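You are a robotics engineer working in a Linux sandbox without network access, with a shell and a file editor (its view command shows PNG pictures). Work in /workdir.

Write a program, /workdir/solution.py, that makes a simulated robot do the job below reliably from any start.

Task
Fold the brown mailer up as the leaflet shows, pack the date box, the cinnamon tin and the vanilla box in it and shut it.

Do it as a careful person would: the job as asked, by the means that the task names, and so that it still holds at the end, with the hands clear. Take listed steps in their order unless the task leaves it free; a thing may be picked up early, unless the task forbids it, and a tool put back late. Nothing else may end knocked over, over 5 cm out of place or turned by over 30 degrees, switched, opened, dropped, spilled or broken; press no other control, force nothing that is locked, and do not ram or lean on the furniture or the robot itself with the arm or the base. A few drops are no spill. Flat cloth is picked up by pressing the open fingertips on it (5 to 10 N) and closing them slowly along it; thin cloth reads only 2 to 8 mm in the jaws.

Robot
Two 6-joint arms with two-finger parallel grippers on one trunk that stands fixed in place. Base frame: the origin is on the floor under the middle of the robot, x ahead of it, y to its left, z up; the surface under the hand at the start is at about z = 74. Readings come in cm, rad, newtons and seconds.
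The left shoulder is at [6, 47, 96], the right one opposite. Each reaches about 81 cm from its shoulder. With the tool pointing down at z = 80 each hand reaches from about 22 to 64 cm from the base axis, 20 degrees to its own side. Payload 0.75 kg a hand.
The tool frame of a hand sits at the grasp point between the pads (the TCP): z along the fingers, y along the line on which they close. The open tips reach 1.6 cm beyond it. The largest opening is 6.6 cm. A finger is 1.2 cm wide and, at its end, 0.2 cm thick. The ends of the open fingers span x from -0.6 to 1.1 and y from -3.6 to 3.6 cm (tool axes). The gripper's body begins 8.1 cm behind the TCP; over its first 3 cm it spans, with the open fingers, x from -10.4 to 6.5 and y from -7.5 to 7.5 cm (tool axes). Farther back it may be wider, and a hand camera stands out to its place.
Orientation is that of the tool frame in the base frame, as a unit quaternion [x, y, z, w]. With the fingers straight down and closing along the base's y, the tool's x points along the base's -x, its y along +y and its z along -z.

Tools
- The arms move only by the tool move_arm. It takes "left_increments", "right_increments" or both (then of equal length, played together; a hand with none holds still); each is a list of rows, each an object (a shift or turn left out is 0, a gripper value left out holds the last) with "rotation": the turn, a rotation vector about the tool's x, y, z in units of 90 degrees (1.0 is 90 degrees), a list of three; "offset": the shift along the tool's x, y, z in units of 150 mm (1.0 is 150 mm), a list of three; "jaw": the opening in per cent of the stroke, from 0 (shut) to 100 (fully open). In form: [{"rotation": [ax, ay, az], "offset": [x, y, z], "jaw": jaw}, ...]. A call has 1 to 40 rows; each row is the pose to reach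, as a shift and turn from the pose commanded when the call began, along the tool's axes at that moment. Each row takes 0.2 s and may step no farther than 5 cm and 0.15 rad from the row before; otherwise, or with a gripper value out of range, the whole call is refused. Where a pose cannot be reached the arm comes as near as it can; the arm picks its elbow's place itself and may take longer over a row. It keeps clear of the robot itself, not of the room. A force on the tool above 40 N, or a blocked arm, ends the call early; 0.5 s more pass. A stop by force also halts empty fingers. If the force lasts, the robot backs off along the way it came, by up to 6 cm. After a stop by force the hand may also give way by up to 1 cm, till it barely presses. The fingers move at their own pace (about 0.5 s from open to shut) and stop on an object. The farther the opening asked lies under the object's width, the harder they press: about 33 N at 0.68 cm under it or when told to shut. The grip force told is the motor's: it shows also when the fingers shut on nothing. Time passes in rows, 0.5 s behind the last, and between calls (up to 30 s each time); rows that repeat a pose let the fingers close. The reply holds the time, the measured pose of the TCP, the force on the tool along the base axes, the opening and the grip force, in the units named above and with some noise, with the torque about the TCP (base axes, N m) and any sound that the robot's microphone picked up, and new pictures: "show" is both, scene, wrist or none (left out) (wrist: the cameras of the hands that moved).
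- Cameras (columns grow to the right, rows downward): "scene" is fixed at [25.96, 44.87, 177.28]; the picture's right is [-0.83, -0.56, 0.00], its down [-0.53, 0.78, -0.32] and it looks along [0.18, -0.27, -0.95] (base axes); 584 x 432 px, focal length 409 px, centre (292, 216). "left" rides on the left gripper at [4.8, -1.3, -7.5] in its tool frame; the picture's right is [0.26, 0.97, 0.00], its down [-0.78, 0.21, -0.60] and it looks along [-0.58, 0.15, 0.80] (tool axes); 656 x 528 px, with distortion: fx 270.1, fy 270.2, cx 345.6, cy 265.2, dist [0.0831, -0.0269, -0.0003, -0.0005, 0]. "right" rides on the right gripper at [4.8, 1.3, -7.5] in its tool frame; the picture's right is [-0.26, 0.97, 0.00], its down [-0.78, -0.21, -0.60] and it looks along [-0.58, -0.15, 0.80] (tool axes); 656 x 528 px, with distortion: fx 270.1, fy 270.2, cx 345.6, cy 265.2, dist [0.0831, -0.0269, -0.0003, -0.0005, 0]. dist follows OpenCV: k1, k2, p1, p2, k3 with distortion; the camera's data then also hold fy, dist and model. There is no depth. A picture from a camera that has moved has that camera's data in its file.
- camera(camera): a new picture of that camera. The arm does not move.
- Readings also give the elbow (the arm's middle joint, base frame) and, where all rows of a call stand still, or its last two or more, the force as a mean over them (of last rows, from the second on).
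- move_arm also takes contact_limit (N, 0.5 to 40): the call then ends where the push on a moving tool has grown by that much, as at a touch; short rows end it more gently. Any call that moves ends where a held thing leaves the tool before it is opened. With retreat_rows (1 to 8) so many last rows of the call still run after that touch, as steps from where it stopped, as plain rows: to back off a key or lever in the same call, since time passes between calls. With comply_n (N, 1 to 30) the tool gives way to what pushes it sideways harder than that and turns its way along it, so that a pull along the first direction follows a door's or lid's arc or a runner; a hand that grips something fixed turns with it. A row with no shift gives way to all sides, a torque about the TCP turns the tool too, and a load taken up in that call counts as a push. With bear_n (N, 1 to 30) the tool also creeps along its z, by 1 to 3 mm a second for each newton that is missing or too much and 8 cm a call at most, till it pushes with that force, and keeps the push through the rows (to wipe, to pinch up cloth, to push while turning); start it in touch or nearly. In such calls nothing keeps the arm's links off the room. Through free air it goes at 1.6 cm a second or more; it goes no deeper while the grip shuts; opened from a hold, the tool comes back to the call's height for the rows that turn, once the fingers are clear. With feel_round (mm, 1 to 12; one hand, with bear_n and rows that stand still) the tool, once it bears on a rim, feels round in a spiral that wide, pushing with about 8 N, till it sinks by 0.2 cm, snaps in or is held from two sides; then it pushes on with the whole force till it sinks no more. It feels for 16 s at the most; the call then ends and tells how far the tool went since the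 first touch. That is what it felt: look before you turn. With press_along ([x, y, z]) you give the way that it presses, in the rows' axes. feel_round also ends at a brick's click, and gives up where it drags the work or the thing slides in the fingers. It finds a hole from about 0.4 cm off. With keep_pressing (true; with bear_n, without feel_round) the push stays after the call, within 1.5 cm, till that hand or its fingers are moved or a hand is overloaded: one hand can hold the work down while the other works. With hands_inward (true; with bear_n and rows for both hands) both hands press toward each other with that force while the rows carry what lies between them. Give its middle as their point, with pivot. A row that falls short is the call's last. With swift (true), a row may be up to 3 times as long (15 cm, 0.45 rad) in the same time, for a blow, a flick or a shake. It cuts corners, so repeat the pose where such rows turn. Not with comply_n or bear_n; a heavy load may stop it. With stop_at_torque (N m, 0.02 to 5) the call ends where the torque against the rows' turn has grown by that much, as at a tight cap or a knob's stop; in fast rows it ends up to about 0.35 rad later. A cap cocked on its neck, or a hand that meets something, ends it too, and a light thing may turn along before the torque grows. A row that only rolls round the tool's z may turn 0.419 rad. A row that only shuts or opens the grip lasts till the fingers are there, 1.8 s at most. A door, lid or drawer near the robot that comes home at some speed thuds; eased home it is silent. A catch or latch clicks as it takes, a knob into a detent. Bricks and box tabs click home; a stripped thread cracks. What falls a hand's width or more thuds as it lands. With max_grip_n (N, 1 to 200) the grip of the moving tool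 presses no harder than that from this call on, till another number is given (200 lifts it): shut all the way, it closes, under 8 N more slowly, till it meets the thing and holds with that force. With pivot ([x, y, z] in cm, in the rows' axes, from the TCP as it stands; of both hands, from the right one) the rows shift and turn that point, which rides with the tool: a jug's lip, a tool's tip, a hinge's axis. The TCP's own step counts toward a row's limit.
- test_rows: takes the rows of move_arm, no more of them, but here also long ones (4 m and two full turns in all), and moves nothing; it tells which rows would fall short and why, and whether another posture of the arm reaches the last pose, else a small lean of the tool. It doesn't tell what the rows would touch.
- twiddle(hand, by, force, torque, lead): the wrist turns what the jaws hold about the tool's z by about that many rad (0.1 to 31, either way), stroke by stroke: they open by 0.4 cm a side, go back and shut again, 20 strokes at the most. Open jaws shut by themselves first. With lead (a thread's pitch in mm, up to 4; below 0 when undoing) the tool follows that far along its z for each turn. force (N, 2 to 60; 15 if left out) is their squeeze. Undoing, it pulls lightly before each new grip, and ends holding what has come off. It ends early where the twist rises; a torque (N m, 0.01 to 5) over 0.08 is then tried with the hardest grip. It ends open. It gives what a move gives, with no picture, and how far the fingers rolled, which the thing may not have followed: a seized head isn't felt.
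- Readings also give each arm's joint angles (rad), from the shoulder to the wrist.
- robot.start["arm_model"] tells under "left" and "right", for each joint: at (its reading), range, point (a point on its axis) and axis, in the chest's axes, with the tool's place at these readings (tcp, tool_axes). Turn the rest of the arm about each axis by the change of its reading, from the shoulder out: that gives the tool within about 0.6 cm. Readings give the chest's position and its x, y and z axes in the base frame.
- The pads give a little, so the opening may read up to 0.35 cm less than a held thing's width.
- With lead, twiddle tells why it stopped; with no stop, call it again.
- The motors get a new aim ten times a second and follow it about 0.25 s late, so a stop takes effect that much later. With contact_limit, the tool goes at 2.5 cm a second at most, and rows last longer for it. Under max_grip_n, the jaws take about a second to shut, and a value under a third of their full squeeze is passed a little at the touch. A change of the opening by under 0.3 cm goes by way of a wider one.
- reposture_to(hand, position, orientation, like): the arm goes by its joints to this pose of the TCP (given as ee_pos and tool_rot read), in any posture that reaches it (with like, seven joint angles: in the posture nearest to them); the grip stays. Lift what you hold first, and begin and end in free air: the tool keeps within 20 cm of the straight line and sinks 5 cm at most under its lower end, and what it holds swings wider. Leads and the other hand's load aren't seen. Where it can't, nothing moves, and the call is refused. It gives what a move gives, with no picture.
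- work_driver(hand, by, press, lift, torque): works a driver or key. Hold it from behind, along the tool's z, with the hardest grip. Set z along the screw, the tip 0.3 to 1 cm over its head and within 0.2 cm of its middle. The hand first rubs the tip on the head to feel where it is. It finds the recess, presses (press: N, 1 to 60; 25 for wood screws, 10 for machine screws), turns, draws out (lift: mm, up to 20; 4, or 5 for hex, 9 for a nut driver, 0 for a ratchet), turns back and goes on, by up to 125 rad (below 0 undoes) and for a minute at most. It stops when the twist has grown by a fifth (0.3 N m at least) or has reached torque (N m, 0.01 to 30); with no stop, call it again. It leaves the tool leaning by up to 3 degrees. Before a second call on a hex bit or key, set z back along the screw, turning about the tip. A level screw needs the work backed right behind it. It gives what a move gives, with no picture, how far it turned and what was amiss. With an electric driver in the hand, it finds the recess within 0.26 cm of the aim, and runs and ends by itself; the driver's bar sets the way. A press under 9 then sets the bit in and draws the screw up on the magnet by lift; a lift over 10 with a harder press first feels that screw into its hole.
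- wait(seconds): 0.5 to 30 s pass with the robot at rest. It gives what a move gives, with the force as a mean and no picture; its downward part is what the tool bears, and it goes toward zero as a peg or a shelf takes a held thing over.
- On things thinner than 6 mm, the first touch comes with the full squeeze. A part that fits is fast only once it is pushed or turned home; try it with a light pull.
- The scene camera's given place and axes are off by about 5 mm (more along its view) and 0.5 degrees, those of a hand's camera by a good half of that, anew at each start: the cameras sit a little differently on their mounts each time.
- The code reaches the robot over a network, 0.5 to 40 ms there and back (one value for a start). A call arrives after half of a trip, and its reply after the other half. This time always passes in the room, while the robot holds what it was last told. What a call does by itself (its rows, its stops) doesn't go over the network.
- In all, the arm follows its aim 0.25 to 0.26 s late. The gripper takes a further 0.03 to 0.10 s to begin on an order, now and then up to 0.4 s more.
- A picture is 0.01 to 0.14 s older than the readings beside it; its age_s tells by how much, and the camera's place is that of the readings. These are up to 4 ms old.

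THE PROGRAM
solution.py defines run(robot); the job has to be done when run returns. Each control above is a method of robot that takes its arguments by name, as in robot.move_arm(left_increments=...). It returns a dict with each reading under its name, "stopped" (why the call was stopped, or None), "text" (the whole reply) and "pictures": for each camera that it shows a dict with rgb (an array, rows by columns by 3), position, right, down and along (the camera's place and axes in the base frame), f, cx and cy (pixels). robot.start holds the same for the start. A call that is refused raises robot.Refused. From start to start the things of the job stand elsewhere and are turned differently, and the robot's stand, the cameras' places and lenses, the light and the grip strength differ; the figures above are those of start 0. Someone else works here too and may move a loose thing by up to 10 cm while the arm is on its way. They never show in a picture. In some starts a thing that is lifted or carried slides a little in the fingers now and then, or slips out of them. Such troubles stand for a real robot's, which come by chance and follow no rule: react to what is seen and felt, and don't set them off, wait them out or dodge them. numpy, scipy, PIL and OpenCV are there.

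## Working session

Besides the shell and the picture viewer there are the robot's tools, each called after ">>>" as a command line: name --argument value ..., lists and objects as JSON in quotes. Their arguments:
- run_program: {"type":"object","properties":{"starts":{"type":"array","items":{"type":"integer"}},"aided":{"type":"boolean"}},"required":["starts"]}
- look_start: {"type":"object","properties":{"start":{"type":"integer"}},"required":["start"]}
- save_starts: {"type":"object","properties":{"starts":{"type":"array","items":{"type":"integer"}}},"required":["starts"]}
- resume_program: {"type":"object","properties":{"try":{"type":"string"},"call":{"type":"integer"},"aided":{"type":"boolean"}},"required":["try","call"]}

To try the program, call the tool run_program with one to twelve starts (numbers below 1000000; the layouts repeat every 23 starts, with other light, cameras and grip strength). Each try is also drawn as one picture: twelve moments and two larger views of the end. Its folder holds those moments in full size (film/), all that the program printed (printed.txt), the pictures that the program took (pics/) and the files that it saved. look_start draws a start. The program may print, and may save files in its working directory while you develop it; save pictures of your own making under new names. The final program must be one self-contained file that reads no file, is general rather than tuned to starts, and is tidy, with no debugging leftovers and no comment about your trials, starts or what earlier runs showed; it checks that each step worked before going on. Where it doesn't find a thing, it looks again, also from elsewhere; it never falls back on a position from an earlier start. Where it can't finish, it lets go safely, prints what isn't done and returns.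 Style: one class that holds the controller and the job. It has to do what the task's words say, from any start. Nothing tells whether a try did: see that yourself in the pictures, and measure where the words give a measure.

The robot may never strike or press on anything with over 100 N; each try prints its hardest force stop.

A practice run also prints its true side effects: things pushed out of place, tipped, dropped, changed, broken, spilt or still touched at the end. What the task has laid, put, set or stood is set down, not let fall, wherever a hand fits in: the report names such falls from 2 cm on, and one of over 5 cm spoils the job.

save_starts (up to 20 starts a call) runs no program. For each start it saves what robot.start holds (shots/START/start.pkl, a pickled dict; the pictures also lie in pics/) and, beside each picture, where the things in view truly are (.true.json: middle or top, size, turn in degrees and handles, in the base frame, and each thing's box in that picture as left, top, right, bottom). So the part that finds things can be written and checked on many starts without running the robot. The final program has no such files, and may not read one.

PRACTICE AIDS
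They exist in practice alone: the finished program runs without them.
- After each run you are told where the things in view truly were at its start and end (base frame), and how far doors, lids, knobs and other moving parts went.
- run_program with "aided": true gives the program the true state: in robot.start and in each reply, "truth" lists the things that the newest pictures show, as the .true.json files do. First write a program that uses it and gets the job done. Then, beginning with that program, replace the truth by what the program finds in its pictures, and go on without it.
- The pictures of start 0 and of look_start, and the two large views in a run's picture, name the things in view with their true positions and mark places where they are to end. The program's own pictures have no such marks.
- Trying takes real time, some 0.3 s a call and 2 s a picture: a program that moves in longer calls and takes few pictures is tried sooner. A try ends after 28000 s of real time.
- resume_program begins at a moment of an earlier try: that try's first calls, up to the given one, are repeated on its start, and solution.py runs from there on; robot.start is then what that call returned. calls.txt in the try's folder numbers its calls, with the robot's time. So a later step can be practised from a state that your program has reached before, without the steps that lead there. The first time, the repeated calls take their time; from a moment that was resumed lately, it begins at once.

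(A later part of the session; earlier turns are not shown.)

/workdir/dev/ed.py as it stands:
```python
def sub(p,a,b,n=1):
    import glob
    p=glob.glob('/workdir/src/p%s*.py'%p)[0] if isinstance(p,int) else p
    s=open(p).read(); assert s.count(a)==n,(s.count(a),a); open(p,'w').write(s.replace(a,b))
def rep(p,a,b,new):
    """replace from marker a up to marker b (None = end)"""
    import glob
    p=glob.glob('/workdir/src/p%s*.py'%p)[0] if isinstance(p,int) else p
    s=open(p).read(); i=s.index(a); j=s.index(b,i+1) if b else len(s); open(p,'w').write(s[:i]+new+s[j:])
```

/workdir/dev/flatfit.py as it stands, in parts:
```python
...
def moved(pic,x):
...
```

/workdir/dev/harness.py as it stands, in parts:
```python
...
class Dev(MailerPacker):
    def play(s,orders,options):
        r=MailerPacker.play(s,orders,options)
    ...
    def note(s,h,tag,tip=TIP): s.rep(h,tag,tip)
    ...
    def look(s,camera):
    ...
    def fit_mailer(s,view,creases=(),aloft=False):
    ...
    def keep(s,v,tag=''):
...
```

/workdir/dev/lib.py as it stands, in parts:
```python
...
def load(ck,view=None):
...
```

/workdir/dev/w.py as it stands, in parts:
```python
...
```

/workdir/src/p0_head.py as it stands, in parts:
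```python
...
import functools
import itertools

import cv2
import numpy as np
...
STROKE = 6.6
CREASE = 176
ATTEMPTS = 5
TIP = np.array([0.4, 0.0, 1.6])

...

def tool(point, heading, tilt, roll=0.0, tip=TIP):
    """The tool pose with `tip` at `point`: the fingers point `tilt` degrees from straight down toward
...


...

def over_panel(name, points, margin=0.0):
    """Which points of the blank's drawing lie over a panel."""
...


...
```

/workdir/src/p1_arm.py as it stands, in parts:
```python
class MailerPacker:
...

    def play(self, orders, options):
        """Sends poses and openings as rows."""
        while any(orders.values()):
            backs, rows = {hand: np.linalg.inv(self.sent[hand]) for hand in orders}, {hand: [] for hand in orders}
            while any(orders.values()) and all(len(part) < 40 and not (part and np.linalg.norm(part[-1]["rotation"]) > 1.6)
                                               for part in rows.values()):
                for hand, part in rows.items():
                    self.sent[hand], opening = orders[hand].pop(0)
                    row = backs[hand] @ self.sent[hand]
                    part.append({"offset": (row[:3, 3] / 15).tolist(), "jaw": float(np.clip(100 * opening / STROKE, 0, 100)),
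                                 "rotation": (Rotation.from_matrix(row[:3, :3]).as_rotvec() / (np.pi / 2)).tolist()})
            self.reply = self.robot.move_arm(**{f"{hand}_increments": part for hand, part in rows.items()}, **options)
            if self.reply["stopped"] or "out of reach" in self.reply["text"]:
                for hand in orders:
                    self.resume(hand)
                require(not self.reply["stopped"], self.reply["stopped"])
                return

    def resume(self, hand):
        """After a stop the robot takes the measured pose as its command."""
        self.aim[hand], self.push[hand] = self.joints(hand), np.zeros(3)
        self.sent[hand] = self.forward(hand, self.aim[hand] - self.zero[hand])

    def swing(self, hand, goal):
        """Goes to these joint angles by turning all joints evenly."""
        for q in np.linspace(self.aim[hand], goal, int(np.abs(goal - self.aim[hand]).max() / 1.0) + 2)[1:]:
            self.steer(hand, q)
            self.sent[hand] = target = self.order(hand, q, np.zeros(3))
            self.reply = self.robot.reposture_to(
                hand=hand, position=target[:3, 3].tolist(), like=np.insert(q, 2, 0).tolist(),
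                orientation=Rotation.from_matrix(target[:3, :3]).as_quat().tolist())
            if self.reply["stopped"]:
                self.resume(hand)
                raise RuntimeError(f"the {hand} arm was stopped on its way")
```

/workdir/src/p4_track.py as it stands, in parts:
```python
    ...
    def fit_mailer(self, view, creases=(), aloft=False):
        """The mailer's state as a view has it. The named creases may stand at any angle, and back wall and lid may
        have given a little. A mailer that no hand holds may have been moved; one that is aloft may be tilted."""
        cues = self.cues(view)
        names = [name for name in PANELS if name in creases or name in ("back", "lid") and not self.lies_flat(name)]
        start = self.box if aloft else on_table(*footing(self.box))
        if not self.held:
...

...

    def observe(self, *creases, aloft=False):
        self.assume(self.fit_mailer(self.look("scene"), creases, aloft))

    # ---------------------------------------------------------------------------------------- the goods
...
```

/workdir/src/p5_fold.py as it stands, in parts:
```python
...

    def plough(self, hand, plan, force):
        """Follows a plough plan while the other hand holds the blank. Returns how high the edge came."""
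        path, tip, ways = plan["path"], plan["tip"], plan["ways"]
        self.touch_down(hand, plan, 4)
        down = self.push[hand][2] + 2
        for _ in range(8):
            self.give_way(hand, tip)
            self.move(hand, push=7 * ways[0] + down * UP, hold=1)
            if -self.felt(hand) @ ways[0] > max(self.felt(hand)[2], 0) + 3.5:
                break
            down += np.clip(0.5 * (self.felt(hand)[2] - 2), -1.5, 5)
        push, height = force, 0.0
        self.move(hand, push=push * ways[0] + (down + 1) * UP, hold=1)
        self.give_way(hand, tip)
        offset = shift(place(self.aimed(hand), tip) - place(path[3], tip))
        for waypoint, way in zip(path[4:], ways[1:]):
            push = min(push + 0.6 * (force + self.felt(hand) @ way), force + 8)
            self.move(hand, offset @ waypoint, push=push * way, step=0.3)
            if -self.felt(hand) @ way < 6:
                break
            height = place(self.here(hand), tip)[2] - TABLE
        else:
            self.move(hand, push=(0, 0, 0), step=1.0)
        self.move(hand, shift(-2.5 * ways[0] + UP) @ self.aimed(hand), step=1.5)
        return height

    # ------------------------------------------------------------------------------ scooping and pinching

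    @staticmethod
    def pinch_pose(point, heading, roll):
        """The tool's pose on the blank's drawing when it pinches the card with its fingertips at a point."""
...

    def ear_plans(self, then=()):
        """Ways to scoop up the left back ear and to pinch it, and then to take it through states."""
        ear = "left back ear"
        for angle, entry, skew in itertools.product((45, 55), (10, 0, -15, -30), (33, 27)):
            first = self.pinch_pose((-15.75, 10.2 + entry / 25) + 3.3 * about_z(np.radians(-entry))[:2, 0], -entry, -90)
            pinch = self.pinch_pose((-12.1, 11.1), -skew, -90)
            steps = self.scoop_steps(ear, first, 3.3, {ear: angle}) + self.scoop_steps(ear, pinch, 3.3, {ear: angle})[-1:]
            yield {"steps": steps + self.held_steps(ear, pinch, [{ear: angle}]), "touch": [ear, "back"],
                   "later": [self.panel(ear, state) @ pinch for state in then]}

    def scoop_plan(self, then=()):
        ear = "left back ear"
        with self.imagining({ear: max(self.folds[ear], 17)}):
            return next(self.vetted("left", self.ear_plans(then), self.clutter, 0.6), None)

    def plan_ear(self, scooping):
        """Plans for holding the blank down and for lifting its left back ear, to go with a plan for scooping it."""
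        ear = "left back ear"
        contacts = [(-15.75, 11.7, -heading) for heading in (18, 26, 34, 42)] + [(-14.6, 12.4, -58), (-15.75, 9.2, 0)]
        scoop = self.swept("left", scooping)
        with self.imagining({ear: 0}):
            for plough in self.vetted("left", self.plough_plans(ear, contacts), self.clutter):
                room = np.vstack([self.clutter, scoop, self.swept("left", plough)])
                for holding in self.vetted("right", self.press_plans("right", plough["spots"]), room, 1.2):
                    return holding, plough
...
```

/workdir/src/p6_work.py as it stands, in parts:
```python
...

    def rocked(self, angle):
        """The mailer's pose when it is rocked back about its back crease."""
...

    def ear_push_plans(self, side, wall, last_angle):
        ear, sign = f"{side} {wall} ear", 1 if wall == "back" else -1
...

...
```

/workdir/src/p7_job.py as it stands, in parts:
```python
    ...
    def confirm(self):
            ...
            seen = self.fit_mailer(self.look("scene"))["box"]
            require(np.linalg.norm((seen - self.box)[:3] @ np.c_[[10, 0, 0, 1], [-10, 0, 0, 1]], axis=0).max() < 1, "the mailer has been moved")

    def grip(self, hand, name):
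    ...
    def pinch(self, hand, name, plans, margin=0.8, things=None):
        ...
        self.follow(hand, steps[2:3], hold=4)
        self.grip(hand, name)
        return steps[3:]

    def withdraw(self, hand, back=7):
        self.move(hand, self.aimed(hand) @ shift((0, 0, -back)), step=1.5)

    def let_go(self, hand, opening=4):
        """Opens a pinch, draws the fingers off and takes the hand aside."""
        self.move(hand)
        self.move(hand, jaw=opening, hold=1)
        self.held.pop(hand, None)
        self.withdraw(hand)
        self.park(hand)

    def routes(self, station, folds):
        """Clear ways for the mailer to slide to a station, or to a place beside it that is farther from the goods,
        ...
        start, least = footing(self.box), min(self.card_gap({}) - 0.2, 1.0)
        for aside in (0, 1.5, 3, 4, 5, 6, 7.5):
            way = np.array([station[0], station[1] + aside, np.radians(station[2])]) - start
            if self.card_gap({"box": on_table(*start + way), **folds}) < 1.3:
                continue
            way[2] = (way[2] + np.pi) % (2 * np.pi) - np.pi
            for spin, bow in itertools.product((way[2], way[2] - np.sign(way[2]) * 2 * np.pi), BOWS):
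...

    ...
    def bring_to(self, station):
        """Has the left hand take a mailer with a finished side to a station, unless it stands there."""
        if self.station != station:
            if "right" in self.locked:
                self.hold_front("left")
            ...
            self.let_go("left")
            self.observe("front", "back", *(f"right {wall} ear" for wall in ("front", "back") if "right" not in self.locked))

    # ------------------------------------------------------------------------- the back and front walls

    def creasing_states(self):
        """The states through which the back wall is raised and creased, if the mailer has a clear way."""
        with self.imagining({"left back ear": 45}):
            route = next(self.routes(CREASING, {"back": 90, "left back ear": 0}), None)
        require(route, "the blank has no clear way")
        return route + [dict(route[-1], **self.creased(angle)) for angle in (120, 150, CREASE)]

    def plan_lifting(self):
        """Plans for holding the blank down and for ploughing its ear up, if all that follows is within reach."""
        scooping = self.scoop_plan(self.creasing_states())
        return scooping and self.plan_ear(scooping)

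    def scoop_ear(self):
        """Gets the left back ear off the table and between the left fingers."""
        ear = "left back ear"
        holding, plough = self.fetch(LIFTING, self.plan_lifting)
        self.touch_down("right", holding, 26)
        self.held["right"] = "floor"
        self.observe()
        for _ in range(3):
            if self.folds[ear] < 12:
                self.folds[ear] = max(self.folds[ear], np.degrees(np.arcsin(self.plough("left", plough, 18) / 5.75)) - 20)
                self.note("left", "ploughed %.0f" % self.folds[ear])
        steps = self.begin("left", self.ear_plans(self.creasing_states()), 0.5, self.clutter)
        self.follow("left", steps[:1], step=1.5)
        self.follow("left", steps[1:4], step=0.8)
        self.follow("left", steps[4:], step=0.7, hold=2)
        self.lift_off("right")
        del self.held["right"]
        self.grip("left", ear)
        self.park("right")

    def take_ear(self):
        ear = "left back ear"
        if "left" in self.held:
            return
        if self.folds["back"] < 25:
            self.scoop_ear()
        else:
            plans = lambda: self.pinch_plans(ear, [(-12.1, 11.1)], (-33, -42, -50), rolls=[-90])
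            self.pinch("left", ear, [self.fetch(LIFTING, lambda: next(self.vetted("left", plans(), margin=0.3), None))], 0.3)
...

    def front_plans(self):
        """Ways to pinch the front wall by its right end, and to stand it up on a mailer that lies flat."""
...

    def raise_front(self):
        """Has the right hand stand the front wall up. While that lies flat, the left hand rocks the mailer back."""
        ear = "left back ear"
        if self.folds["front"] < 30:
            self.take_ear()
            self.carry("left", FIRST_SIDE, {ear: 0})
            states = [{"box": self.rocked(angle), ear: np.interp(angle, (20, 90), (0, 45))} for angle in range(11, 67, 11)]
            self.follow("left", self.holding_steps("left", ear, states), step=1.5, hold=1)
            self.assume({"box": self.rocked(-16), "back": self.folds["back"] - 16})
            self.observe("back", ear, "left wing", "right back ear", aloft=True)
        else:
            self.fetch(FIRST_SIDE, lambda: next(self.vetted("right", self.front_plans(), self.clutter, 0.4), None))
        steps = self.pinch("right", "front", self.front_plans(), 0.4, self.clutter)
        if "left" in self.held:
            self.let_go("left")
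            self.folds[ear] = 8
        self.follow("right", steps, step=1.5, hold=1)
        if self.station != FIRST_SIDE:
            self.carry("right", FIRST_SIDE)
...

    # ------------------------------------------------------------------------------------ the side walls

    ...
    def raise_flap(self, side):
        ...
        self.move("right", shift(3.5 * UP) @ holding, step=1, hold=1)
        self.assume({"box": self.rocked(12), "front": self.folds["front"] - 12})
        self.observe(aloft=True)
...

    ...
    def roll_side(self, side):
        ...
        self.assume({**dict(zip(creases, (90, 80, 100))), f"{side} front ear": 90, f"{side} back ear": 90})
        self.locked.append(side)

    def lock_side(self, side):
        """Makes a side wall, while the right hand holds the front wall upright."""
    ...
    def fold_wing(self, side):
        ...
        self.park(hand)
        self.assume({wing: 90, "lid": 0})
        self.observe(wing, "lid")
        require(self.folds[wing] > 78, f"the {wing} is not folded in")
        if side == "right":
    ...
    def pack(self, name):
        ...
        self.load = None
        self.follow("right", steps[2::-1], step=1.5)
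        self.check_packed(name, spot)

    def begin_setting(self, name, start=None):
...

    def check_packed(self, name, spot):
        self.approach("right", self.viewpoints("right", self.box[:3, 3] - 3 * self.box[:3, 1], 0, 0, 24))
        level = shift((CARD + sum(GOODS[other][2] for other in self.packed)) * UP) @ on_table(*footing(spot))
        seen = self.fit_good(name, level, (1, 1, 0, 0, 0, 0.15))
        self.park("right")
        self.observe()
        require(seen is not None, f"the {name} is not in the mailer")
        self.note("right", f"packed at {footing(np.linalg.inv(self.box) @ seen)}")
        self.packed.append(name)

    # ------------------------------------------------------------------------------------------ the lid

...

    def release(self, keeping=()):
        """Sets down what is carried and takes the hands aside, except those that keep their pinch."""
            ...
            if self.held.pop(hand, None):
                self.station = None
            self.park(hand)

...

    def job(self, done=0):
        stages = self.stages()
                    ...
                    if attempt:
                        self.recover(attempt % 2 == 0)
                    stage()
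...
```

>>> resume_program --try "runs/059_start0" --call 111 --aided true

```text
start 0: the program ran to its end; ended at 172 s after 16 calls; force stops 0; side effects: kit box left back ear is still touched; picture: runs/060_start0/film.png
truly, at the start (base frame, cm): brown mailer middle [35.3, 30.4, 74.1], turned -91.0 degrees; date box middle [36.7, -4.6, 76.4], turned -166.0 degrees; brown mailer inside top [35.7, 30.4, 74.3], turned -91.0 degrees; cinnamon tin middle [39.3, -12.7, 76.4], turned -162.0 degrees; vanilla box middle [41.6, -20.0, 76.4], turned -159.0 degrees; brown mailer right outer wall middle [35.2, 16.4, 74.1], turned to 0.0 degrees (shut 90.0, open 0.0); goods board middle [39.1, -12.2, 74.8], turned -162.0 degrees; brown mailer right front ear middle [25.5, 17.8, 74.1], turned to -0.0 degrees (shut 90.0, open 0.0); brown mailer right wall top middle [35.1, 12.4, 74.1], turned to 0.0 degrees (shut 90.0, open 0.0); brown mailer front wall middle [25.6, 30.5, 74.1], turned to 0.0 degrees (shut 90.0, open 0.0); brown mailer right back ear middle [44.8, 17.5, 74.1], turned to 0.0 degrees (shut 90.0, open 0.0); brown mailer back wall middle [45.2, 30.3, 74.1], turned to -0.0 degrees (shut 90.0, open 0.0); brown mailer right inner wall middle [35.1, 8.5, 74.1], turned to 0.0 degrees (shut 90.0, open 0.0); brown mailer right lid wing middle [54.6, 18.2, 74.1], turned to 0.0 degrees (shut 90.0, open 0.0); brown mailer left outer wall middle [35.5, 44.4, 74.1], turned to 0.0 degrees (shut 90.0, open 0.0); brown mailer lid middle [54.8, 30.1, 74.1], turned to -0.0 degrees (shut 90.0, open 0.0)
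truly, at the end (base frame, cm): brown mailer middle [37.8, 29.4, 79.0], turned -99.0 degrees; date box middle [36.7, -4.6, 76.4], turned -166.0 degrees; brown mailer inside top [38.1, 29.3, 78.9], turned -99.0 degrees; cinnamon tin middle [39.3, -12.7, 76.4], turned -162.0 degrees; vanilla box middle [41.6, -20.0, 76.4], turned -159.0 degrees; brown mailer left back ear middle [46.8, 40.5, 76.6], turned to 24.7 degrees (shut 90.0, open 0.0); brown mailer left lid wing middle [55.9, 38.5, 79.9], turned to 9.1 degrees (shut 90.0, open 0.0); brown mailer left outer wall middle [40.2, 43.2, 78.5], turned to 4.3 degrees (shut 90.0, open 0.0); brown mailer back wall middle [45.4, 28.0, 76.2], turned to 68.3 degrees (shut 90.0, open 0.0); brown mailer left inner wall middle [42.0, 50.9, 78.5], turned to 0.1 degrees (shut 90.0, open 0.0); brown mailer lid middle [54.1, 26.7, 80.1], turned to -0.4 degrees (shut 90.0, open 0.0); brown mailer left front ear middle [33.1, 43.4, 85.1], turned to 1.3 degrees (shut 90.0, open 0.0); brown mailer tuck flap middle [62.5, 25.6, 83.9], turned to 0.0 degrees (shut 90.0, open 0.0); brown mailer front wall middle [30.9, 30.9, 85.8], turned to 0.2 degrees (shut 90.0, open 0.0); brown mailer right back ear middle [43.5, 15.5, 76.0], turned to -18.6 degrees (shut 90.0, open 0.0); brown mailer right lid wing middle [52.1, 15.0, 80.8], turned to 1.0 degrees (shut 90.0, open 0.0)
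truly, parts that move: brown mailer right outer wall turns from 90 (shut) to 0 (open) degrees: 0 at the start, -5.6 to 0.9 on the way, -2.2 at the end; brown mailer right front ear turns from 90 (shut) to 0 (open) degrees: -0 at the start, -0 to 0.8 on the way, 0.8 at the end; brown mailer right wall top turns from 90 (shut) to 0 (open) degrees: 0 at the start, -1 to 0.6 on the way, -0.6 at the end; brown mailer front wall turns from 90 (shut) to 0 (open) degrees: 0 at the start, 0 to 0.4 on the way, 0.2 at the end; brown mailer right back ear turns from 90 (shut) to 0 (open) degrees: 0 at the start, -74.1 to 1.1 on the way, -18.6 at the end; brown mailer back wall turns from 90 (shut) to 0 (open) degrees: -0 at the start, -0.6 to 92 on the way, 68.3 at the end; brown mailer right inner wall turns from 90 (shut) to 0 (open) degrees: 0 at the start, -0.7 to 1 on the way, -0.6 at the end; brown mailer right lid wing turns from 90 (shut) to 0 (open) degrees: 0 at the start, 0 to 1.2 on the way, 1 at the end
```

```bash
cd /workdir; cut -c1-200 runs/060_start0/log.txt
```

```text
   [112] t=162.3 peek start (40.3 30.6 -112) tilt [ 3. -0.] Lbackear=5 Lwing=9 Louter=2 back=92 Rbackear=-42
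   [114] t=164.8 peek carried (35.0 31.0 -111) tilt [ 2. -0.] Lbackear=6 Lwing=9 back=92 Rbackear=-42
   [114] c l tip [-11.6   6.9   5. ] err [0.  0.4 0.3] F [-1.3  4.8  4.1] w 0.18
   [116] t=165.8 peek rock (34.8 31.2 -110) tilt [ 3. -0.] Lbackear=6 Lwing=9 Louter=3 back=80 Rbackear=-42
   [116] r l tip [-11.8   6.6   5.1] err [-0.1  0.1  0.3] F [ 0.8 -4.2  5.2] w 0.18
   [118] t=166.7 peek rock (34.9 31.1 -110) tilt [ 4. -1.] Lbackear=7 Lwing=9 Louter=4 back=70 Rbackear=-42
   [118] r l tip [-11.6   6.5   5.2] err [0.  0.  0.5] F [ 1.8 -4.6  4.1] w 0.18
   [120] t=167.9 peek rock (35.9 29.9 -102) tilt [  3. -10.] Lbackear=6 Lwing=9 Louter=3 back=68 Rbackear=-34
   [120] r l tip [-11.7   6.3   5.2] err [ 0.  -0.   0.5] F [-0.2 -3.8  3.5] w 0.18
   [122] t=169.1 peek rock (36.2 29.9 -101) tilt [  3. -22.] Lbackear=12 Lwing=9 Louter=4 back=68 Rbackear=-29
   [122] r l tip [-11.7   5.9   5.1] err [-0.  -0.2  0.4] F [ 1.3 -4.3  1.4] w 0.18
   [124] t=170.2 peek rock (36.9 29.8 -100) tilt [  4. -33.] Lbackear=18 Lwing=9 Louter=4 back=68 Rbackear=-25
   [124] r l tip [-11.7   5.7   5.1] err [ 0.  -0.2  0.4] F [ 1.2 -5.3  0.5] w 0.18
   [126] t=171.4 peek rock (37.7 29.6 -99) tilt [  3. -44.] Lbackear=25 Lwing=9 Louter=4 back=68 Rbackear=-19
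   [126] r l tip [-11.7   5.5   5.1] err [ 0.  -0.2  0.3] F [ 1.8 -5.4 -0.2] w 0.18
```

```bash
cd /workdir/dev; python3 sl.py ../runs/059_start21 79 131 left 74 | cut -c1-110 | awk 'NR<13 || NR>26'; echo; python3 sl.py ../runs/059_start13 70 85 left 68 2>/dev/null| cut -c1-110 || ls ../runs/059_start13
```

```text
79 l tip [-13.5  10.8   1.8] err [-0.1 -0.1  0. ] F [1. 1. 1.] push [0. 0. 0.] w 6.59 rot [-0.  0. -0.]
80 l tip [-13.6  10.7   0.9] err [-0.2 -0.2 -0. ] F [-4. -1.  7.] push [0. 0. 0.] w 6.59 rot [-0.  0.  0.]
81 l tip [-13.6  10.7   0.9] err [-0.2 -0.2 -0. ] F [-5. -3. 10.] push [0. 0. 2.] w 6.59 rot [-0.  0.  0.]
82 l tip [-13.6  10.7   0.9] err [-0.2 -0.3 -0. ] F [-3. -2.  5.] push [0. 0. 6.] w 6.59 rot [-0.  0. -0.]
83 l tip [-12.9  10.4   1. ] err [ 0.7 -0.3  0.1] F [-1.  1.  1.] push [ 7. -2.  8.] w 6.59 rot [ 0. -0. -1.]
84 l tip [-12.8  10.4   1. ] err [0.1 0.  0. ] F [-5.  2. -1.] push [ 7. -2.  7.] w 6.59 rot [ 0. -0. -0.]
85 l tip [-12.7  10.4   1. ] err [ 0.2 -0.   0. ] F [-15.   6.  -0.] push [17. -6.  8.] w 6.6 rot [ 0. -0. -0.
86 l tip [-12.6  10.    1.4] err [ 0.1 -0.3 -0.3] F [-15.   7.  -2.] push [18. -6. -2.] w 6.6 rot [-0.  0. -0.
87 l tip [-12.2  10.1   2.3] err [ 0.3 -0.2 -0.1] F [-15.   7.  -0.] push [19. -6. -5.] w 6.6 rot [-0. -0. -1.
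88 l tip [-12.   10.1   2.8] err [ 0.3 -0.2 -0.3] F [-15.   6.   1.] push [20. -7. -8.] w 6.6 rot [-0.  0. -0.
89 l tip [-11.7  10.1   3.5] err [ 0.3 -0.3 -0.1] F [-15.   7.   4.] push [ 20.  -7. -11.] w 6.6 rot [ 0. -0. 
90 l tip [-10.2   8.3   3.9] err [ 1.5 -2.1 -0.3] F [-0.  1. -2.] push [ 20.  -8. -14.] w 6.59 rot [-1. -0. -4
106 l tip [-12.2   9.9   1. ] err [ 0.6 -0.4  0. ] F [-1.  1.  0.] push [ 7. -2.  3.] w 6.6 rot [ 0. -0. -1.]
107 l tip [-12.1  10.    1. ] err [ 0. -0.  0.] F [-6.  1.  5.] push [ 7. -2.  2.] w 6.6 rot [ 0. -0. -0.]
108 l tip [-12.2   9.9   0.9] err [-0. -0.  0.] F [-6.  1.  2.] push [ 7. -2.  3.] w 6.6 rot [ 0. -0. -0.]
109 l tip [-12.    9.9   1. ] err [ 0.1 -0.1  0. ] F [-17.   5.   3.] push [17. -6.  4.] w 6.61 rot [ 0. -0.  
110 l tip [-11.2   9.1   1.7] err [ 0.8 -0.8  0. ] F [-7.  4.  1.] push [17. -6. -2.] w 6.6 rot [-0. -1. -1.]
111 l tip [-10.7   9.1   2.6] err [ 1.2 -0.8  0.2] F [-12.   3.   5.] push [23. -8. -6.] w 6.6 rot [-0. -0. -1
112 l tip [-10.2   9.    3.2] err [ 1.5 -0.9  0.2] F [-9.  5.  4.] push [23. -8. -9.] w 6.6 rot [ 0. -1. -2.]
113 l tip [-9.4  8.1  3.6] err [ 2.  -1.8 -0.1] F [-1.  0. -2.] push [ 22.  -8. -12.] w 6.6 rot [-1. -1. -3.]
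114 l tip [-13.6  10.5   4.5] err [ 0.1 -0.1 -0.1] F [ 2.  1. -2.] push [0. 0. 0.] w 6.6 rot [-0.  0. -0.]
115 l tip [-13.7  10.6   4.7] err [ 0.1 -0.1 -0. ] F [ 2.  2. -2.] push [0. 0. 0.] w 6.6 rot [ 0.  0. -0.]
117 l tip [-13.4  10.9   1.9] err [-0.  -0.   0.2] F [ 0. -1.  2.] push [0. 0. 0.] w 6.6 rot [ 0. -0.  0.]
118 l tip [-13.4  10.8   1.1] err [-0.  -0.2  0.2] F [1. 0. 2.] push [0. 0. 0.] w 6.6 rot [0. 0. 0.]
119 l tip [-13.5  10.7   0.9] err [-0.1 -0.3 -0. ] F [-0.  0.  4.] push [ 0.  0. -1.] w 6.6 rot [-0.  0. -0.]
120 l tip [-13.4  10.7   1. ] err [0.1 0.1 0.1] F [-8.  2. 11.] push [ 7. -2.  1.] w 6.6 rot [ 0. -0. -0.]
121 l tip [-12.9  10.    1. ] err [ 0.5 -0.8  0. ] F [-0. -1. -2.] push [ 7. -2.  5.] w 6.6 rot [-0.  0. -2.]
122 l tip [-12.2   9.7   1. ] err [ 0.6 -0.4  0. ] F [ 0.  1. -2.] push [ 7. -2.  4.] w 6.6 rot [-0. -0. -1.]
123 l tip [-11.6   9.1   1. ] err [ 0.6 -0.6  0. ] F [-0. -0. -0.] push [ 7. -2.  2.] w 6.6 rot [-0. -0. -1.]
124 l tip [-11.    8.8   1. ] err [ 0.6 -0.4  0. ] F [-2. -0.  1.] push [ 7. -2.  1.] w 6.6 rot [ 0. -0. -1.]
125 l tip [-10.4   8.3   1. ] err [ 0.5 -0.5 -0. ] F [-2.  0.  1.] push [ 7. -2.  1.] w 6.6 rot [ 0. -0. -1.]
126 l tip [-10.3   8.3   1. ] err [ 0.1 -0.1  0. ] F [-8.  1.  9.] push [ 7. -2.  0.] w 6.6 rot [ 0. -0. -0.]
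127 l tip [-9.9  7.9  1. ] err [ 0.4 -0.4  0. ] F [-3. -0.  0.] push [ 7. -2.  4.] w 6.6 rot [ 0. -0. -1.]
128 l tip [-8.8  7.2  1.2] err [ 1.4 -1.1  0.2] F [-2. -0.  0.] push [17. -6.  4.] w 6.6 rot [-0. -1. -2.]
129 l tip [-6.9  5.9  2. ] err [ 1.9 -1.4  0.2] F [-3.  3. -2.] push [25. -8. -3.] w 6.6 rot [-0. -1. -3.]
130 l tip [-11.3   8.    2.7] err [-0.1 -0.1 -0.1] F [ 2.  1. -2.] push [0. 0. 0.] w 6.6 rot [-0.  0. -0.]
131 l tip [-11.3   7.9   2.7] err [-0.2 -0.1 -0.1] F [ 2.  2. -2.] push [0. 0. 0.] w 6.6 rot [-0.  0. -0.]
```

```bash
cd /workdir/dev; cat > t20.py <<'E'
from pg import *
far=balls(np.array([[500,0,0]]))
def wingclear(m,L,ears,wing):
    out=[]
    for e in ears:
        st={'left back ear':e,'left wing':wing}; H=m.panel('left back ear',st)@L
        o=m.card_points(st,['left wing']); local=(o[:,:3]-H[:3,3])@H[:3,:3]; local[:,1]=np.abs(local[:,1])
        c=[((pl[:,:3]@local.T+pl[:,3:]).max(0)-0.15).min() for _,pl in [FINGER]+PALM]; out.append('%.1f%s'%(min(c),'FRCBM'[int(np.argmin(c))]))
    return ' '.join(out)
E=(-55,-40,-20,0,10,20,30,40)
for s,c in ((0,111),(1,112),(9,105),(13,110),(21,156),(16,126),(5,113)):
    run=f'../runs/059_start{s}'; m=load(run+'/ck_s2.pkl'); d=pickle.load(open(run+'/v%03d.pkl'%c,'rb'))
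    B,folds,T=true_state(d); m.box=B; m.folds=folds; H=m.forward('left',d['aim']['left']); L=np.linalg.inv(m.panel('left back ear'))@H
    print(s,'wing %.0f'%folds['left wing'],'| flat:',wingclear(m,L,E,0),'| as is:',wingclear(m,L,E[3:],folds['left wing']))
for u,v,k in ((-11.1,11.1,36),(-12.1,11.1,36),(-12.1,11.1,42),(-11.5,10.3,33),(-12.4,10.2,15),(-12.4,10.2,25)):
    print(u,v,k,wingclear(m,m.pinch_pose((u,v),-k,-90),E,0),'| 15:',wingclear(m,m.pinch_pose((u,v),-k,-90),E[3:],15))
E
python3 t20.py
```

```text
0 wing 11 | flat: 1.7F 1.1B 0.3B -0.0B 0.1B 0.3B 0.6B 1.1B | as is: 0.1B -0.0B -0.0B 0.2B 0.5B
1 wing 11 | flat: 1.8F 1.2B 0.1B -0.2B -0.2B 0.0B 0.3B 0.8B | as is: -0.1B -0.2B -0.2B -0.1B 0.2B
9 wing 6 | flat: 1.9F 1.4B 0.6B 0.2B 0.3B 0.5B 0.8B 1.3B | as is: 0.3B 0.2B 0.3B 0.6B 0.9B
13 wing 21 | flat: 1.3F 0.9F 0.2F -0.2F -0.2F -0.1F 0.2F 0.6F | as is: 0.0F -0.3F -0.5F -0.4F -0.4F
21 wing 2 | flat: 2.3B 1.5B 0.8B 0.5B 0.6B 0.8B 1.2B 1.6B | as is: 0.5B 0.6B 0.8B 1.1B 1.5B
16 wing 12 | flat: 1.8F 1.0B 0.1B -0.2B -0.2B 0.0B 0.4B 1.0B | as is: -0.1B -0.2B -0.2B -0.1B 0.2B
5 wing 10 | flat: 2.0F 1.1B 0.3B 0.0B 0.1B 0.3B 0.7B 1.1B | as is: 0.1B 0.0B 0.1B 0.3B 0.6B
-11.1 11.1 36 1.8F 1.1B 0.3B 0.1B 0.1B 0.4B 0.7B 1.2B | 15: 0.2B 0.1B 0.1B 0.2B 0.4B
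-12.1 11.1 36 2.5F 1.9B 1.1B 0.9B 1.0B 1.2B 1.5B 2.0B | 15: 1.1B 0.9B 0.9B 1.0B 1.2B
-12.1 11.1 42 2.0B 1.1B 0.4B 0.2B 0.3B 0.4B 0.8B 1.2B | 15: 0.3B 0.2B 0.2B 0.3B 0.5B
-11.5 10.3 33 2.3B 1.4B 0.6B 0.3B 0.4B 0.6B 1.0B 1.5B | 15: 0.5B 0.3B 0.3B 0.4B 0.7B
-12.4 10.2 15 3.6F 3.6F 3.5F 3.5F 3.5F 3.5F 3.5F 3.6F | 15: 3.5F 3.5F 3.5F 3.5F 3.5F
-12.4 10.2 25 3.6F 3.5B 2.6B 2.3B 2.4B 2.6B 3.0B 3.5F | 15: 2.5B 2.3B 2.3B 2.4B 2.7B
```

```bash
cd /workdir; cp -r src src_ctx11a
cd dev; python3 - <<'E'
from ed import *
# ---- head
sub(0,'import itertools\n','import itertools\nimport re\n')
sub(0,'ATTEMPTS = 5','ATTEMPTS = 6')
sub(0,'''def over_panel(''','''def apart(first, second):
    """How far the floor's corners lie apart between two poses of the mailer."""
    return np.linalg.norm(place(first - second, PANEL_CORNERS["floor"]), axis=1).max()


def over_panel(''')
# ---- arm
sub(1,'        self.station = None\n','        self.stands = {}\n')
rep(1,'    def play(','    def resume(','''    def play(self, orders, options):
        """Sends poses and openings as rows. A stop because card has left fingers that only push it does not count."""
        while any(orders.values()):
            rows = {hand: self.rows(self.sent[hand], part[:40]) for hand, part in orders.items()}
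            count = min(map(len, rows.values()))
            self.reply = self.robot.move_arm(**{f"{hand}_increments": part[:count] for hand, part in rows.items()}, **options)
            stop = self.reply["stopped"] or ""
            slip = re.match(r"stopped in row (\\d+) \\((\\w+) hand\\): the held thing left", stop)
            if slip and list(orders) == [slip[2]] and slip[2] not in self.held and not self.load:
                hand, rest = slip[2], orders[slip[2]][int(slip[1]) - 1:]
                self.sent[hand] = self.forward(hand, self.joints(hand) - self.zero[hand])
                orders = {hand: [(frame, rest[0][1]) for frame in between(self.sent[hand], rest[0][0])] + rest[1:]}
            elif stop or "out of reach" in self.reply["text"]:
                for hand in orders:
                    self.resume(hand)
                require(not stop, stop)
                return
            else:
                self.sent.update({hand: part[count - 1][0] for hand, part in orders.items()})
                orders = {hand: part[count:] for hand, part in orders.items()}

    @staticmethod
    def rows(start, orders):
        """The rows of one call, which ends before its turn comes near half a circle."""
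        rows = []
        for frame, opening in orders:
            row = np.linalg.inv(start) @ frame
            spin = Rotation.from_matrix(row[:3, :3]).as_rotvec() / (np.pi / 2)
            rows.append({"offset": (row[:3, 3] / 15).tolist(), "rotation": spin.tolist(),
                         "jaw": float(np.clip(100 * opening / STROKE, 0, 100))})
            if np.linalg.norm(spin) > 1.6:
                break
        return rows

''')
# ---- tracking
sub(4,'''        """The mailer's state as a view has it. The named creases may stand at any angle, and back wall and lid may
        have given a little. A mailer that no hand holds may have been moved; one that is aloft may be tilted."""
        cues = self.cues(view)
        names = [name for name in PANELS if name in creases or name in ("back", "lid") and not self.lies_flat(name)]
''','''        """The mailer's state as a view has it. The named creases may stand at any angle, and a loose back wall may
        have given a little. A mailer that no hand holds may have been moved; one that is aloft may be tilted."""
        cues = self.cues(view)
        names = [name for name in PANELS if name in creases or name == "back" and not (self.lies_flat(name) or self.fixed(name))]
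''')
sub(4,'''    def observe(self, *creases, aloft=False):
        self.assume(self.fit_mailer(self.look("scene"), creases, aloft))
''','''    def fixed(self, name):
        """Whether locked walls hold a crease."""
        if name in ("floor", "front", "back"):
            return name == "floor" or len(self.locked) == 2
        return name.split()[0] in self.locked and not name.endswith("wing")

    def observe(self, *creases, aloft=False):
        """Looks how the mailer stands. A pinched ear is hidden, but it lies between the pads."""
        self.assume(self.fit_mailer(self.look("scene"), creases, aloft))
        if self.held.get("left") == EAR:
            across, _, normal = self.panel(EAR)[:3, :3].T @ self.here("left")[:3, 1]
            self.folds[EAR] += np.degrees(np.arctan(across / normal))
''')
sub(0,'CREASE = 176\n','CREASE = 176\nEAR = "left back ear"\n')
# ---- ploughing
rep(5,'    def plough(self','    # ------------------------------------------------------------------------------ scooping','''    def plough(self, hand, plan, force):
        """Follows a plough plan while the other hand holds the blank. Returns the angle that the panel will keep."""
        path, tip, ways = plan["path"], plan["tip"], plan["ways"]
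        self.touch_down(hand, plan, 4)
        down, angle = self.push[hand][2] + 2, 0.0
        for _ in range(8):
            self.give_way(hand, tip)
            self.move(hand, push=7 * ways[0] + down * UP, hold=1)
            if (place(self.here(hand), tip) - place(path[3], tip)) @ ways[0] > 1.8:
                self.move(hand, shift(-2 * ways[0] + UP / 2) @ path[2], step=1.5)
                return RAISED_EAR
            if -self.felt(hand) @ ways[0] > max(self.felt(hand)[2], 0) + 3.5:
                break
            down += np.clip(0.5 * (self.felt(hand)[2] - 2), -1.5, 5)
        push = force
        self.move(hand, push=push * ways[0] + (down + 1) * UP, hold=1)
        self.give_way(hand, tip)
        offset = shift(place(self.aimed(hand), tip) - place(path[3], tip))
        for waypoint, way in zip(path[4:], ways[1:]):
            push = min(push + 0.6 * (force + self.felt(hand) @ way), force + 8)
            self.move(hand, offset @ waypoint, push=push * way, step=0.3)
            if -self.felt(hand) @ way < 6:
                break
            angle = np.degrees(np.arcsin(np.clip((place(self.here(hand), tip)[2] - TABLE) / 5.75, 0, 1))) - 19
        else:
            self.move(hand, push=(0, 0, 0), step=1.0)
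        self.move(hand, shift(-2.5 * ways[0] + UP) @ self.aimed(hand), step=1.5)
        return angle

''')
sub(0,'EAR = "left back ear"\n','EAR, RAISED_EAR = "left back ear", 8\n')
rep(5,'    def ear_plans(',None,'''    def ear_plans(self, then=()):
        """Ways to scoop up the left back ear and to pinch it, and then to take it through states."""
        for angle, entry, skew in itertools.product((45, 55), (10, 0, -15, -30), (33, 27)):
            first = self.pinch_pose((-15.75, 10.2 + entry / 25) + 2.9 * about_z(np.radians(-entry))[:2, 0], -entry, -90)
            pinch = self.pinch_pose((-12.6, 11.1), -skew, -90)
            steps = self.scoop_steps(EAR, first, 2.9, {EAR: angle}) + self.scoop_steps(EAR, pinch, 2.9, {EAR: angle})[-1:]
            yield {"steps": steps + self.held_steps(EAR, pinch, [{EAR: angle}]), "touch": [EAR, "back"],
                   "later": [self.panel(EAR, state) @ pinch for state in then]}

    def scoop_plan(self, then=()):
        with self.imagining({EAR: max(self.folds[EAR], 17 * self.lies_flat("back"))}):
            return next(self.vetted("left", self.ear_plans(then), self.clutter, 0.6), None)

    def plan_ear(self, scooping):
        """Plans for holding the blank down and for lifting its left back ear, to go with a plan for scooping it."""
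        contacts = [(-15.75, 11.7, -heading) for heading in (18, 26, 34, 42)] + [(-14.6, 12.4, -58), (-15.75, 9.2, 0)]
        scoop = self.swept("left", scooping)
        with self.imagining({EAR: 0, "back": 0}):
            for plough in self.vetted("left", self.plough_plans(EAR, contacts), self.clutter):
                room = np.vstack([self.clutter, scoop, self.swept("left", plough)])
                for holding in self.vetted("right", self.press_plans("right", plough["spots"]), room, 1.2):
                    return holding, plough
        return None
''')
# ---- job
sub(7,'''            require(np.linalg.norm((seen - self.box)[:3] @ np.c_[[10, 0, 0, 1], [-10, 0, 0, 1]], axis=0).max() < 1, "the mailer has been moved")
''','''            require(apart(seen, self.box) < 1.1, "the mailer has been moved")
''')
sub(7,'''    def withdraw(self, hand, back=7):
        self.move(hand, self.aimed(hand) @ shift((0, 0, -back)), step=1.5)
''','''    def withdraw(self, hand):
        """Draws the fingers straight back, or up where the arm cannot go so far."""
        for back, rise in ((7, 0), (6, 2), (5, 0), (4, 4), (2, 6), (0, 6)):
            goal = shift(rise * UP) @ self.aimed(hand) @ shift((0, 0, -back))
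            if self.leeway(self.track(hand, self.aim[hand], [goal], 1.5)[1:]) > -0.03:
                self.move(hand, goal, step=1.5)
                return
''')
sub(7,'''        for aside in (0, 1.5, 3, 4, 5, 6, 7.5):
            way = np.array([station[0], station[1] + aside, np.radians(station[2])]) - start
            if self.card_gap({"box": on_table(*start + way), **folds}) < 1.3:
                continue
''','''        for gap, aside in itertools.product((2.2, 1.3), (0, 1.5, 3, 4, 5, 6, 7.5)):
            way = np.array([station[0], station[1] + aside, np.radians(station[2])]) - start
            if not gap <= min(self.card_gap({"box": on_table(*start + way), **folds}), 3) < gap + 0.9:
                continue
''')
sub(7,'''        self.grip(hand, name)
        self.station = station
''','''        self.grip(hand, name)
        self.stands[station] = self.box

    def stands_at(self, station, within=2.0):
        return station in self.stands and apart(self.box, self.stands[station]) < within

    def haul(self, station, folds={}):
        """Takes the mailer to a station by its ear. The ear gives, so it looks where the mailer has got to."""
        for _ in range(3):
            self.carry("left", station, folds)
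            self.observe("back", aloft=True)
            if self.stands_at(station, 3.3) and self.card_gap({}) > 1:
                return
            folds = {}
''')
sub(7,'        if self.station != station:\n','        if not self.stands_at(station):\n')
sub(7,'''            self.observe("front", "back", *(f"right {wall} ear" for wall in ("front", "back") if "right" not in self.locked))
''','''            self.observe(*(name for name in ("front", "back", "right front ear", "right back ear") if not self.fixed(name)))
''')
rep(7,'    def creasing_states(','    def front_plans(','''    def creasing_states(self):
        """The states through which the back wall is raised and creased, if the mailer has a clear way."""
        with self.imagining({EAR: 45}):
            route = next(self.routes(CREASING, {"back": 90, EAR: 0}), None)
        require(route, "the blank has no clear way")
        return route + [dict(route[-1], **self.creased(angle)) for angle in (120, 150, CREASE)]

    def plan_lifting(self):
        """Plans for holding the blank down and for ploughing its ear up, if all that follows is within reach."""
        scooping = self.scoop_plan(self.creasing_states())
        return scooping and (self.plan_ear(scooping) if self.lies_flat("back") else (None, None))

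    def scoop_ear(self):
        """Gets the left back ear off the table and between the left fingers."""
        holding, plough = self.fetch(LIFTING, self.plan_lifting)
        if holding:
            self.touch_down("right", holding, 26)
            self.held["right"] = "floor"
            self.observe()
            for _ in range(3):
                if self.folds[EAR] < RAISED_EAR:
                    self.folds[EAR] = max(self.folds[EAR], self.plough("left", plough, 18))
                    self.note("left", "ploughed %.0f" % self.folds[EAR])
            self.observe()
        steps = self.begin("left", self.ear_plans(self.creasing_states()), 0.5, self.clutter)
        self.follow("left", steps[:1], step=1.5)
        self.follow("left", steps[1:4], step=0.8)
        self.follow("left", steps[4:], step=0.7, hold=2)
        if holding:
            self.lift_off("right")
            del self.held["right"]
            self.park("right")
        if self.reply["left_width"] < 0.08:
            self.folds[EAR] = 0
        self.grip("left", EAR)

    def pinch_ear(self, spot, headings):
        """Pinches the left ear of a back wall that stands."""
        def plan():
            return next(self.vetted("left", self.pinch_plans(EAR, [spot], headings, rolls=[-90]), margin=0.3), None)

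        self.pinch("left", EAR, [self.fetch(LIFTING, plan)], 0.3)

    def crease_back(self):
        """Folds the back wall nearly on to the floor, so that it springs back to upright."""
        if self.folds["back"] < 55:
            self.scoop_ear()
        else:
            self.pinch_ear((-12.1, 11.1), (-33, -40))
        self.haul(CREASING, {"back": 90, EAR: min(self.folds[EAR], 0)})
        flat = on_table(*footing(self.box))
        states = [dict(self.creased(angle), box=flat) for angle in (*range(90, 151, 10), *range(158, 187, 4))]
        for state in states:
            force = np.interp(state["back"], (90, CREASE), (5, 15))
            state["push"] = force * (self.panel("back", state)[:3, 2] if state["back"] > 125 else -UP)
            state[EAR] = min(state[EAR], self.folds[EAR])
        steps = self.holding_steps("left", EAR, states)
        back = self.holding_steps("left", EAR, [{"back": angle, EAR: min(self.creased(angle)[EAR], -40), "box": flat, "push": -3 * UP}
                                                for angle in range(160, 89, -10)])
        self.follow("left", steps[:1], step=0.8)
        ramp = self.begin("right", self.ramp_plans())
        self.move("right", ramp[0][0], step=1.5, hold=1)
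        self.follow("left", steps[1:8], step=0.8)
        for step in steps[8:]:
            if self.felt("left")[2] < 30:
                self.follow("left", [step], step=0.8, hold=1)
        self.note("left", "creased %.0f" % self.folds["back"])
        self.robot.wait(seconds=14)
        self.follow("left", back, step=1, hold=1)
        self.withdraw("right")
        self.park("right")
        self.let_go("left")
        self.folds["right back ear"] = -40
        self.observe("back", EAR, "right back ear")
        require(self.folds["back"] > 78, "the back wall is not up")

    def rock_back(self):
        """Takes the mailer by its ear to where its first side is made, and rocks it back so that its front rises."""
        if self.folds["back"] < 70:
            self.crease_back()
        self.pinch_ear((-12.2, 10.2), (-22, -15, -28))
        states = [{EAR: angle, "push": -7 * UP} for angle in np.linspace(self.folds[EAR], 12, 6)]
        self.follow("left", self.holding_steps("left", EAR, states), step=1.2, hold=1)
        self.robot.wait(seconds=4)
        self.follow("left", self.holding_steps("left", EAR, [{EAR: 0}]), step=1.2, hold=1)
        self.observe("back", aloft=True)
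        self.haul(FIRST_SIDE)
        flat = on_table(*footing(self.box))
        states = [{"box": rocked(flat, angle), EAR: np.interp(angle, (20, 66), (self.folds[EAR], 33))} for angle in range(11, 67, 11)]
        self.follow("left", self.holding_steps("left", EAR, states), step=1.5, hold=1)
        self.assume({"box": rocked(self.box, -19), "back": self.folds["back"] - 19, "right back ear": -15})
        self.observe("back", aloft=True)
        require(self.box[2, 1] < -0.45, "the mailer's front does not rise")

''')
rep(7,'    def raise_front(','    # ------------------------------------------------------------------------------------ the side walls','''    def raise_front(self):
        """Has the right hand stand the front wall up and hold it."""
        if self.folds["front"] < 30:
            self.rock_back()
        else:
            self.fetch(FIRST_SIDE, lambda: next(self.vetted("right", self.front_plans(), self.clutter, 0.4), None))
        steps = self.pinch("right", "front", self.front_plans(), 0.4, self.clutter)
        if "left" in self.held:
            self.let_go("left")
            self.folds[EAR] = 5
        self.follow("right", steps, step=1.5, hold=1)
        self.observe("back", EAR, "right back ear")
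        if not self.stands_at(FIRST_SIDE, 3.0):
            self.carry("right", FIRST_SIDE)
        self.move("right", push=-12 * UP, hold=1)
        self.observe()

''')
sub(7,'self.assume({"box": self.rocked(12), "front": self.folds["front"] - 12})','self.assume({"box": rocked(self.box, 11), "front": self.folds["front"] - 8})')
rep(6,'    def rocked(self','    def ear_push_plans','')
sub(0,'''def tool(point''','''def rocked(box, angle):
    """The mailer's pose when it is rocked back about its back crease."""
    return box @ turn((1, 0, 0), -angle, (0, 6.15, 0))


def tool(point''')
sub(7,'''        self.locked.append(side)
''','''        self.locked.append(side)
        self.assume({wall: 90 for wall in ("front", "back") if self.fixed(wall)})
''')
sub(7,'''        self.assume({wing: 90, "lid": 0})
        self.observe(wing, "lid")
''','''        self.assume({wing: 90, "lid": 0})
        self.observe(wing)
''')
sub(7,'''        self.follow("right", steps[2::-1], step=1.5)
        self.check_packed(name, spot)
''','''        self.follow("right", steps[2:0:-1], step=1.5, hold=1)
        self.check_packed(name, spot)
        self.follow("right", steps[:1])
        self.park("right")
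        self.observe()
''')
rep(7,'    def check_packed(','    # ------------------------------------------------------------------------------------------ the lid','''    def check_packed(self, name, spot):
        """Looks from above whether a good lies in the mailer, about where it was let go."""
        level = shift((CARD + sum(GOODS[other][2] for other in self.packed)) * UP) @ on_table(*footing(spot))
        seen = self.fit_good(name, level, (1, 1, 0, 0, 0, 0.15))
        require(seen is not None, f"the {name} is not in the mailer")
        self.note("right", f"packed at {footing(np.linalg.inv(self.box) @ seen)}")
        self.packed.append(name)

''')
rep(7,'    def release(','    def job(','''    def release(self, keeping=None):
        """Sets down what is carried and takes the hands aside, except one that keeps its pinch."""
        for hand in HANDS:
            if hand == keeping:
                continue
            self.resume(hand)
            if hand == "right" and self.load:
                self.put_back()
            self.held.pop(hand, None)
            width = self.reply[f"{hand}_width"]
            with contextlib.suppress(RuntimeError):
                self.move(hand, jaw=np.clip(width + 1.5, 3, STROKE) if width > 0.08 else 0, hold=1)
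                self.withdraw(hand)
            self.park(hand)

    def recover(self, thorough):
        """Gets ready for another attempt, and looks how things stand. Flat creases are hard to measure, so they count
        as unchanged unless they have clearly moved."""
        holds = self.held.get("right") == "front" and self.reply["right_width"] > 0.08 and self.box[2, 2] > 0.99
        self.release("right" if holds and not thorough else None)
        if self.tints:
            flat = {name: angle for name, angle in self.folds.items() if abs(angle) < 12}
            self.observe(*(name for name in PANELS if not self.fixed(name) and (name != "lid" or self.fixed("back"))))
            self.assume({name: angle for name, angle in flat.items() if abs(self.folds[name]) < 20})
            self.find_goods()

''')
sub(7,'self.recover(attempt % 2 == 0)','self.recover(attempt % 3 == 0)')
E
grep -n "self.station\|self.rocked\|take_ear" ../src/*.py; export OMP_NUM_THREADS=1; timeout 570 python3 w.py "range(23)" 3
```

```text
 1 (35 20 -80) FAIL the back wall up: RuntimeError('the left hand cannot reach') at crease_back:1476>follow:716>follow_all:720>drive:370>leg:358
 0 (35 30 -91) FAIL the back wall up: RuntimeError('the left hand cannot reach') at crease_back:1476>follow:716>follow_all:720>drive:370>leg:358
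 2 (40 23 -66) FAIL the back wall up: RuntimeError('the left hand cannot reach') at crease_back:1476>follow:716>follow_all:720>drive:370>leg:358
 3 (28 23 -86) FAIL the back wall up: RuntimeError('the left hand cannot reach') at crease_back:1476>follow:716>follow_all:720>drive:370>leg:358
 4 (31 14 -74) FAIL the back wall up: RuntimeError('the left hand cannot reach') at crease_back:1476>follow:716>follow_all:720>drive:370>leg:358
 5 (36 29 -66) FAIL the back wall up: RuntimeError('the left hand cannot reach') at crease_back:1476>follow:716>follow_all:720>drive:370>leg:358
 6 (40 24 -69) FAIL the back wall up: RuntimeError('the left hand cannot reach') at crease_back:1476>follow:716>follow_all:720>drive:370>leg:358
 7 (27 32 -93) FAIL the back wall up: RuntimeError('the left hand cannot reach') at crease_back:1476>follow:716>follow_all:720>drive:370>leg:358
 8 (32 18 -90) FAIL the back wall up: RuntimeError('the left hand cannot reach') at crease_back:1476>follow:716>follow_all:720>drive:370>leg:358
 9 (38 32 -92) FAIL the back wall up: RuntimeError('the left hand cannot reach') at crease_back:1476>follow:716>follow_all:720>drive:370>leg:358
11 (32 25 -60) FAIL the back wall up: RuntimeError('the left hand cannot reach') at crease_back:1476>follow:716>follow_all:720>drive:370>leg:358
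12 (34 25 -87) FAIL the back wall up: RuntimeError('the left hand cannot reach') at crease_back:1476>follow:716>follow_all:720>drive:370>leg:358
13 (38 11 -59) FAIL the back wall up: RuntimeError('the left hand cannot reach') at crease_back:1476>follow:716>follow_all:720>drive:370>leg:358
10 (44 27 -57) FAIL the back wall up: RuntimeError('the left hand cannot reach') at crease_back:1476>follow:716>follow_all:720>drive:370>leg:358
14 (34 20 -79) FAIL the back wall up: RuntimeError('the left hand cannot reach') at crease_back:1476>follow:716>follow_all:720>drive:370>leg:358
16 (34 32 -114) FAIL the back wall up: RuntimeError('the left hand cannot reach') at crease_back:1476>follow:716>follow_all:720>drive:370>leg:358
17 (38 22 -66) FAIL the back wall up: RuntimeError('the left hand cannot reach') at crease_back:1476>follow:716>follow_all:720>drive:370>leg:358
18 (34 29 -57) FAIL the back wall up: RuntimeError('the left hand cannot reach') at crease_back:1476>follow:716>follow_all:720>drive:370>leg:358
19 (38 29 -90) FAIL the back wall up: RuntimeError('the left hand cannot reach') at crease_back:1476>follow:716>follow_all:720>drive:370>leg:358
15 (44 28 -32) FAIL the back wall up: RuntimeError('the left hand cannot reach') at crease_back:1476>follow:716>follow_all:720>drive:370>leg:358
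21 (50 31 6) FAIL the back wall up: RuntimeError('the left hand cannot reach') at crease_back:1476>follow:716>follow_all:720>drive:370>leg:358
22 (33 22 -86) FAIL the back wall up: RuntimeError('the left hand cannot reach') at crease_back:1476>follow:716>follow_all:720>drive:370>leg:358
20 (41 30 -54) FAIL the back wall up: RuntimeError('the left hand cannot reach') at crease_back:1476>follow:716>follow_all:720>drive:370>leg:358
```

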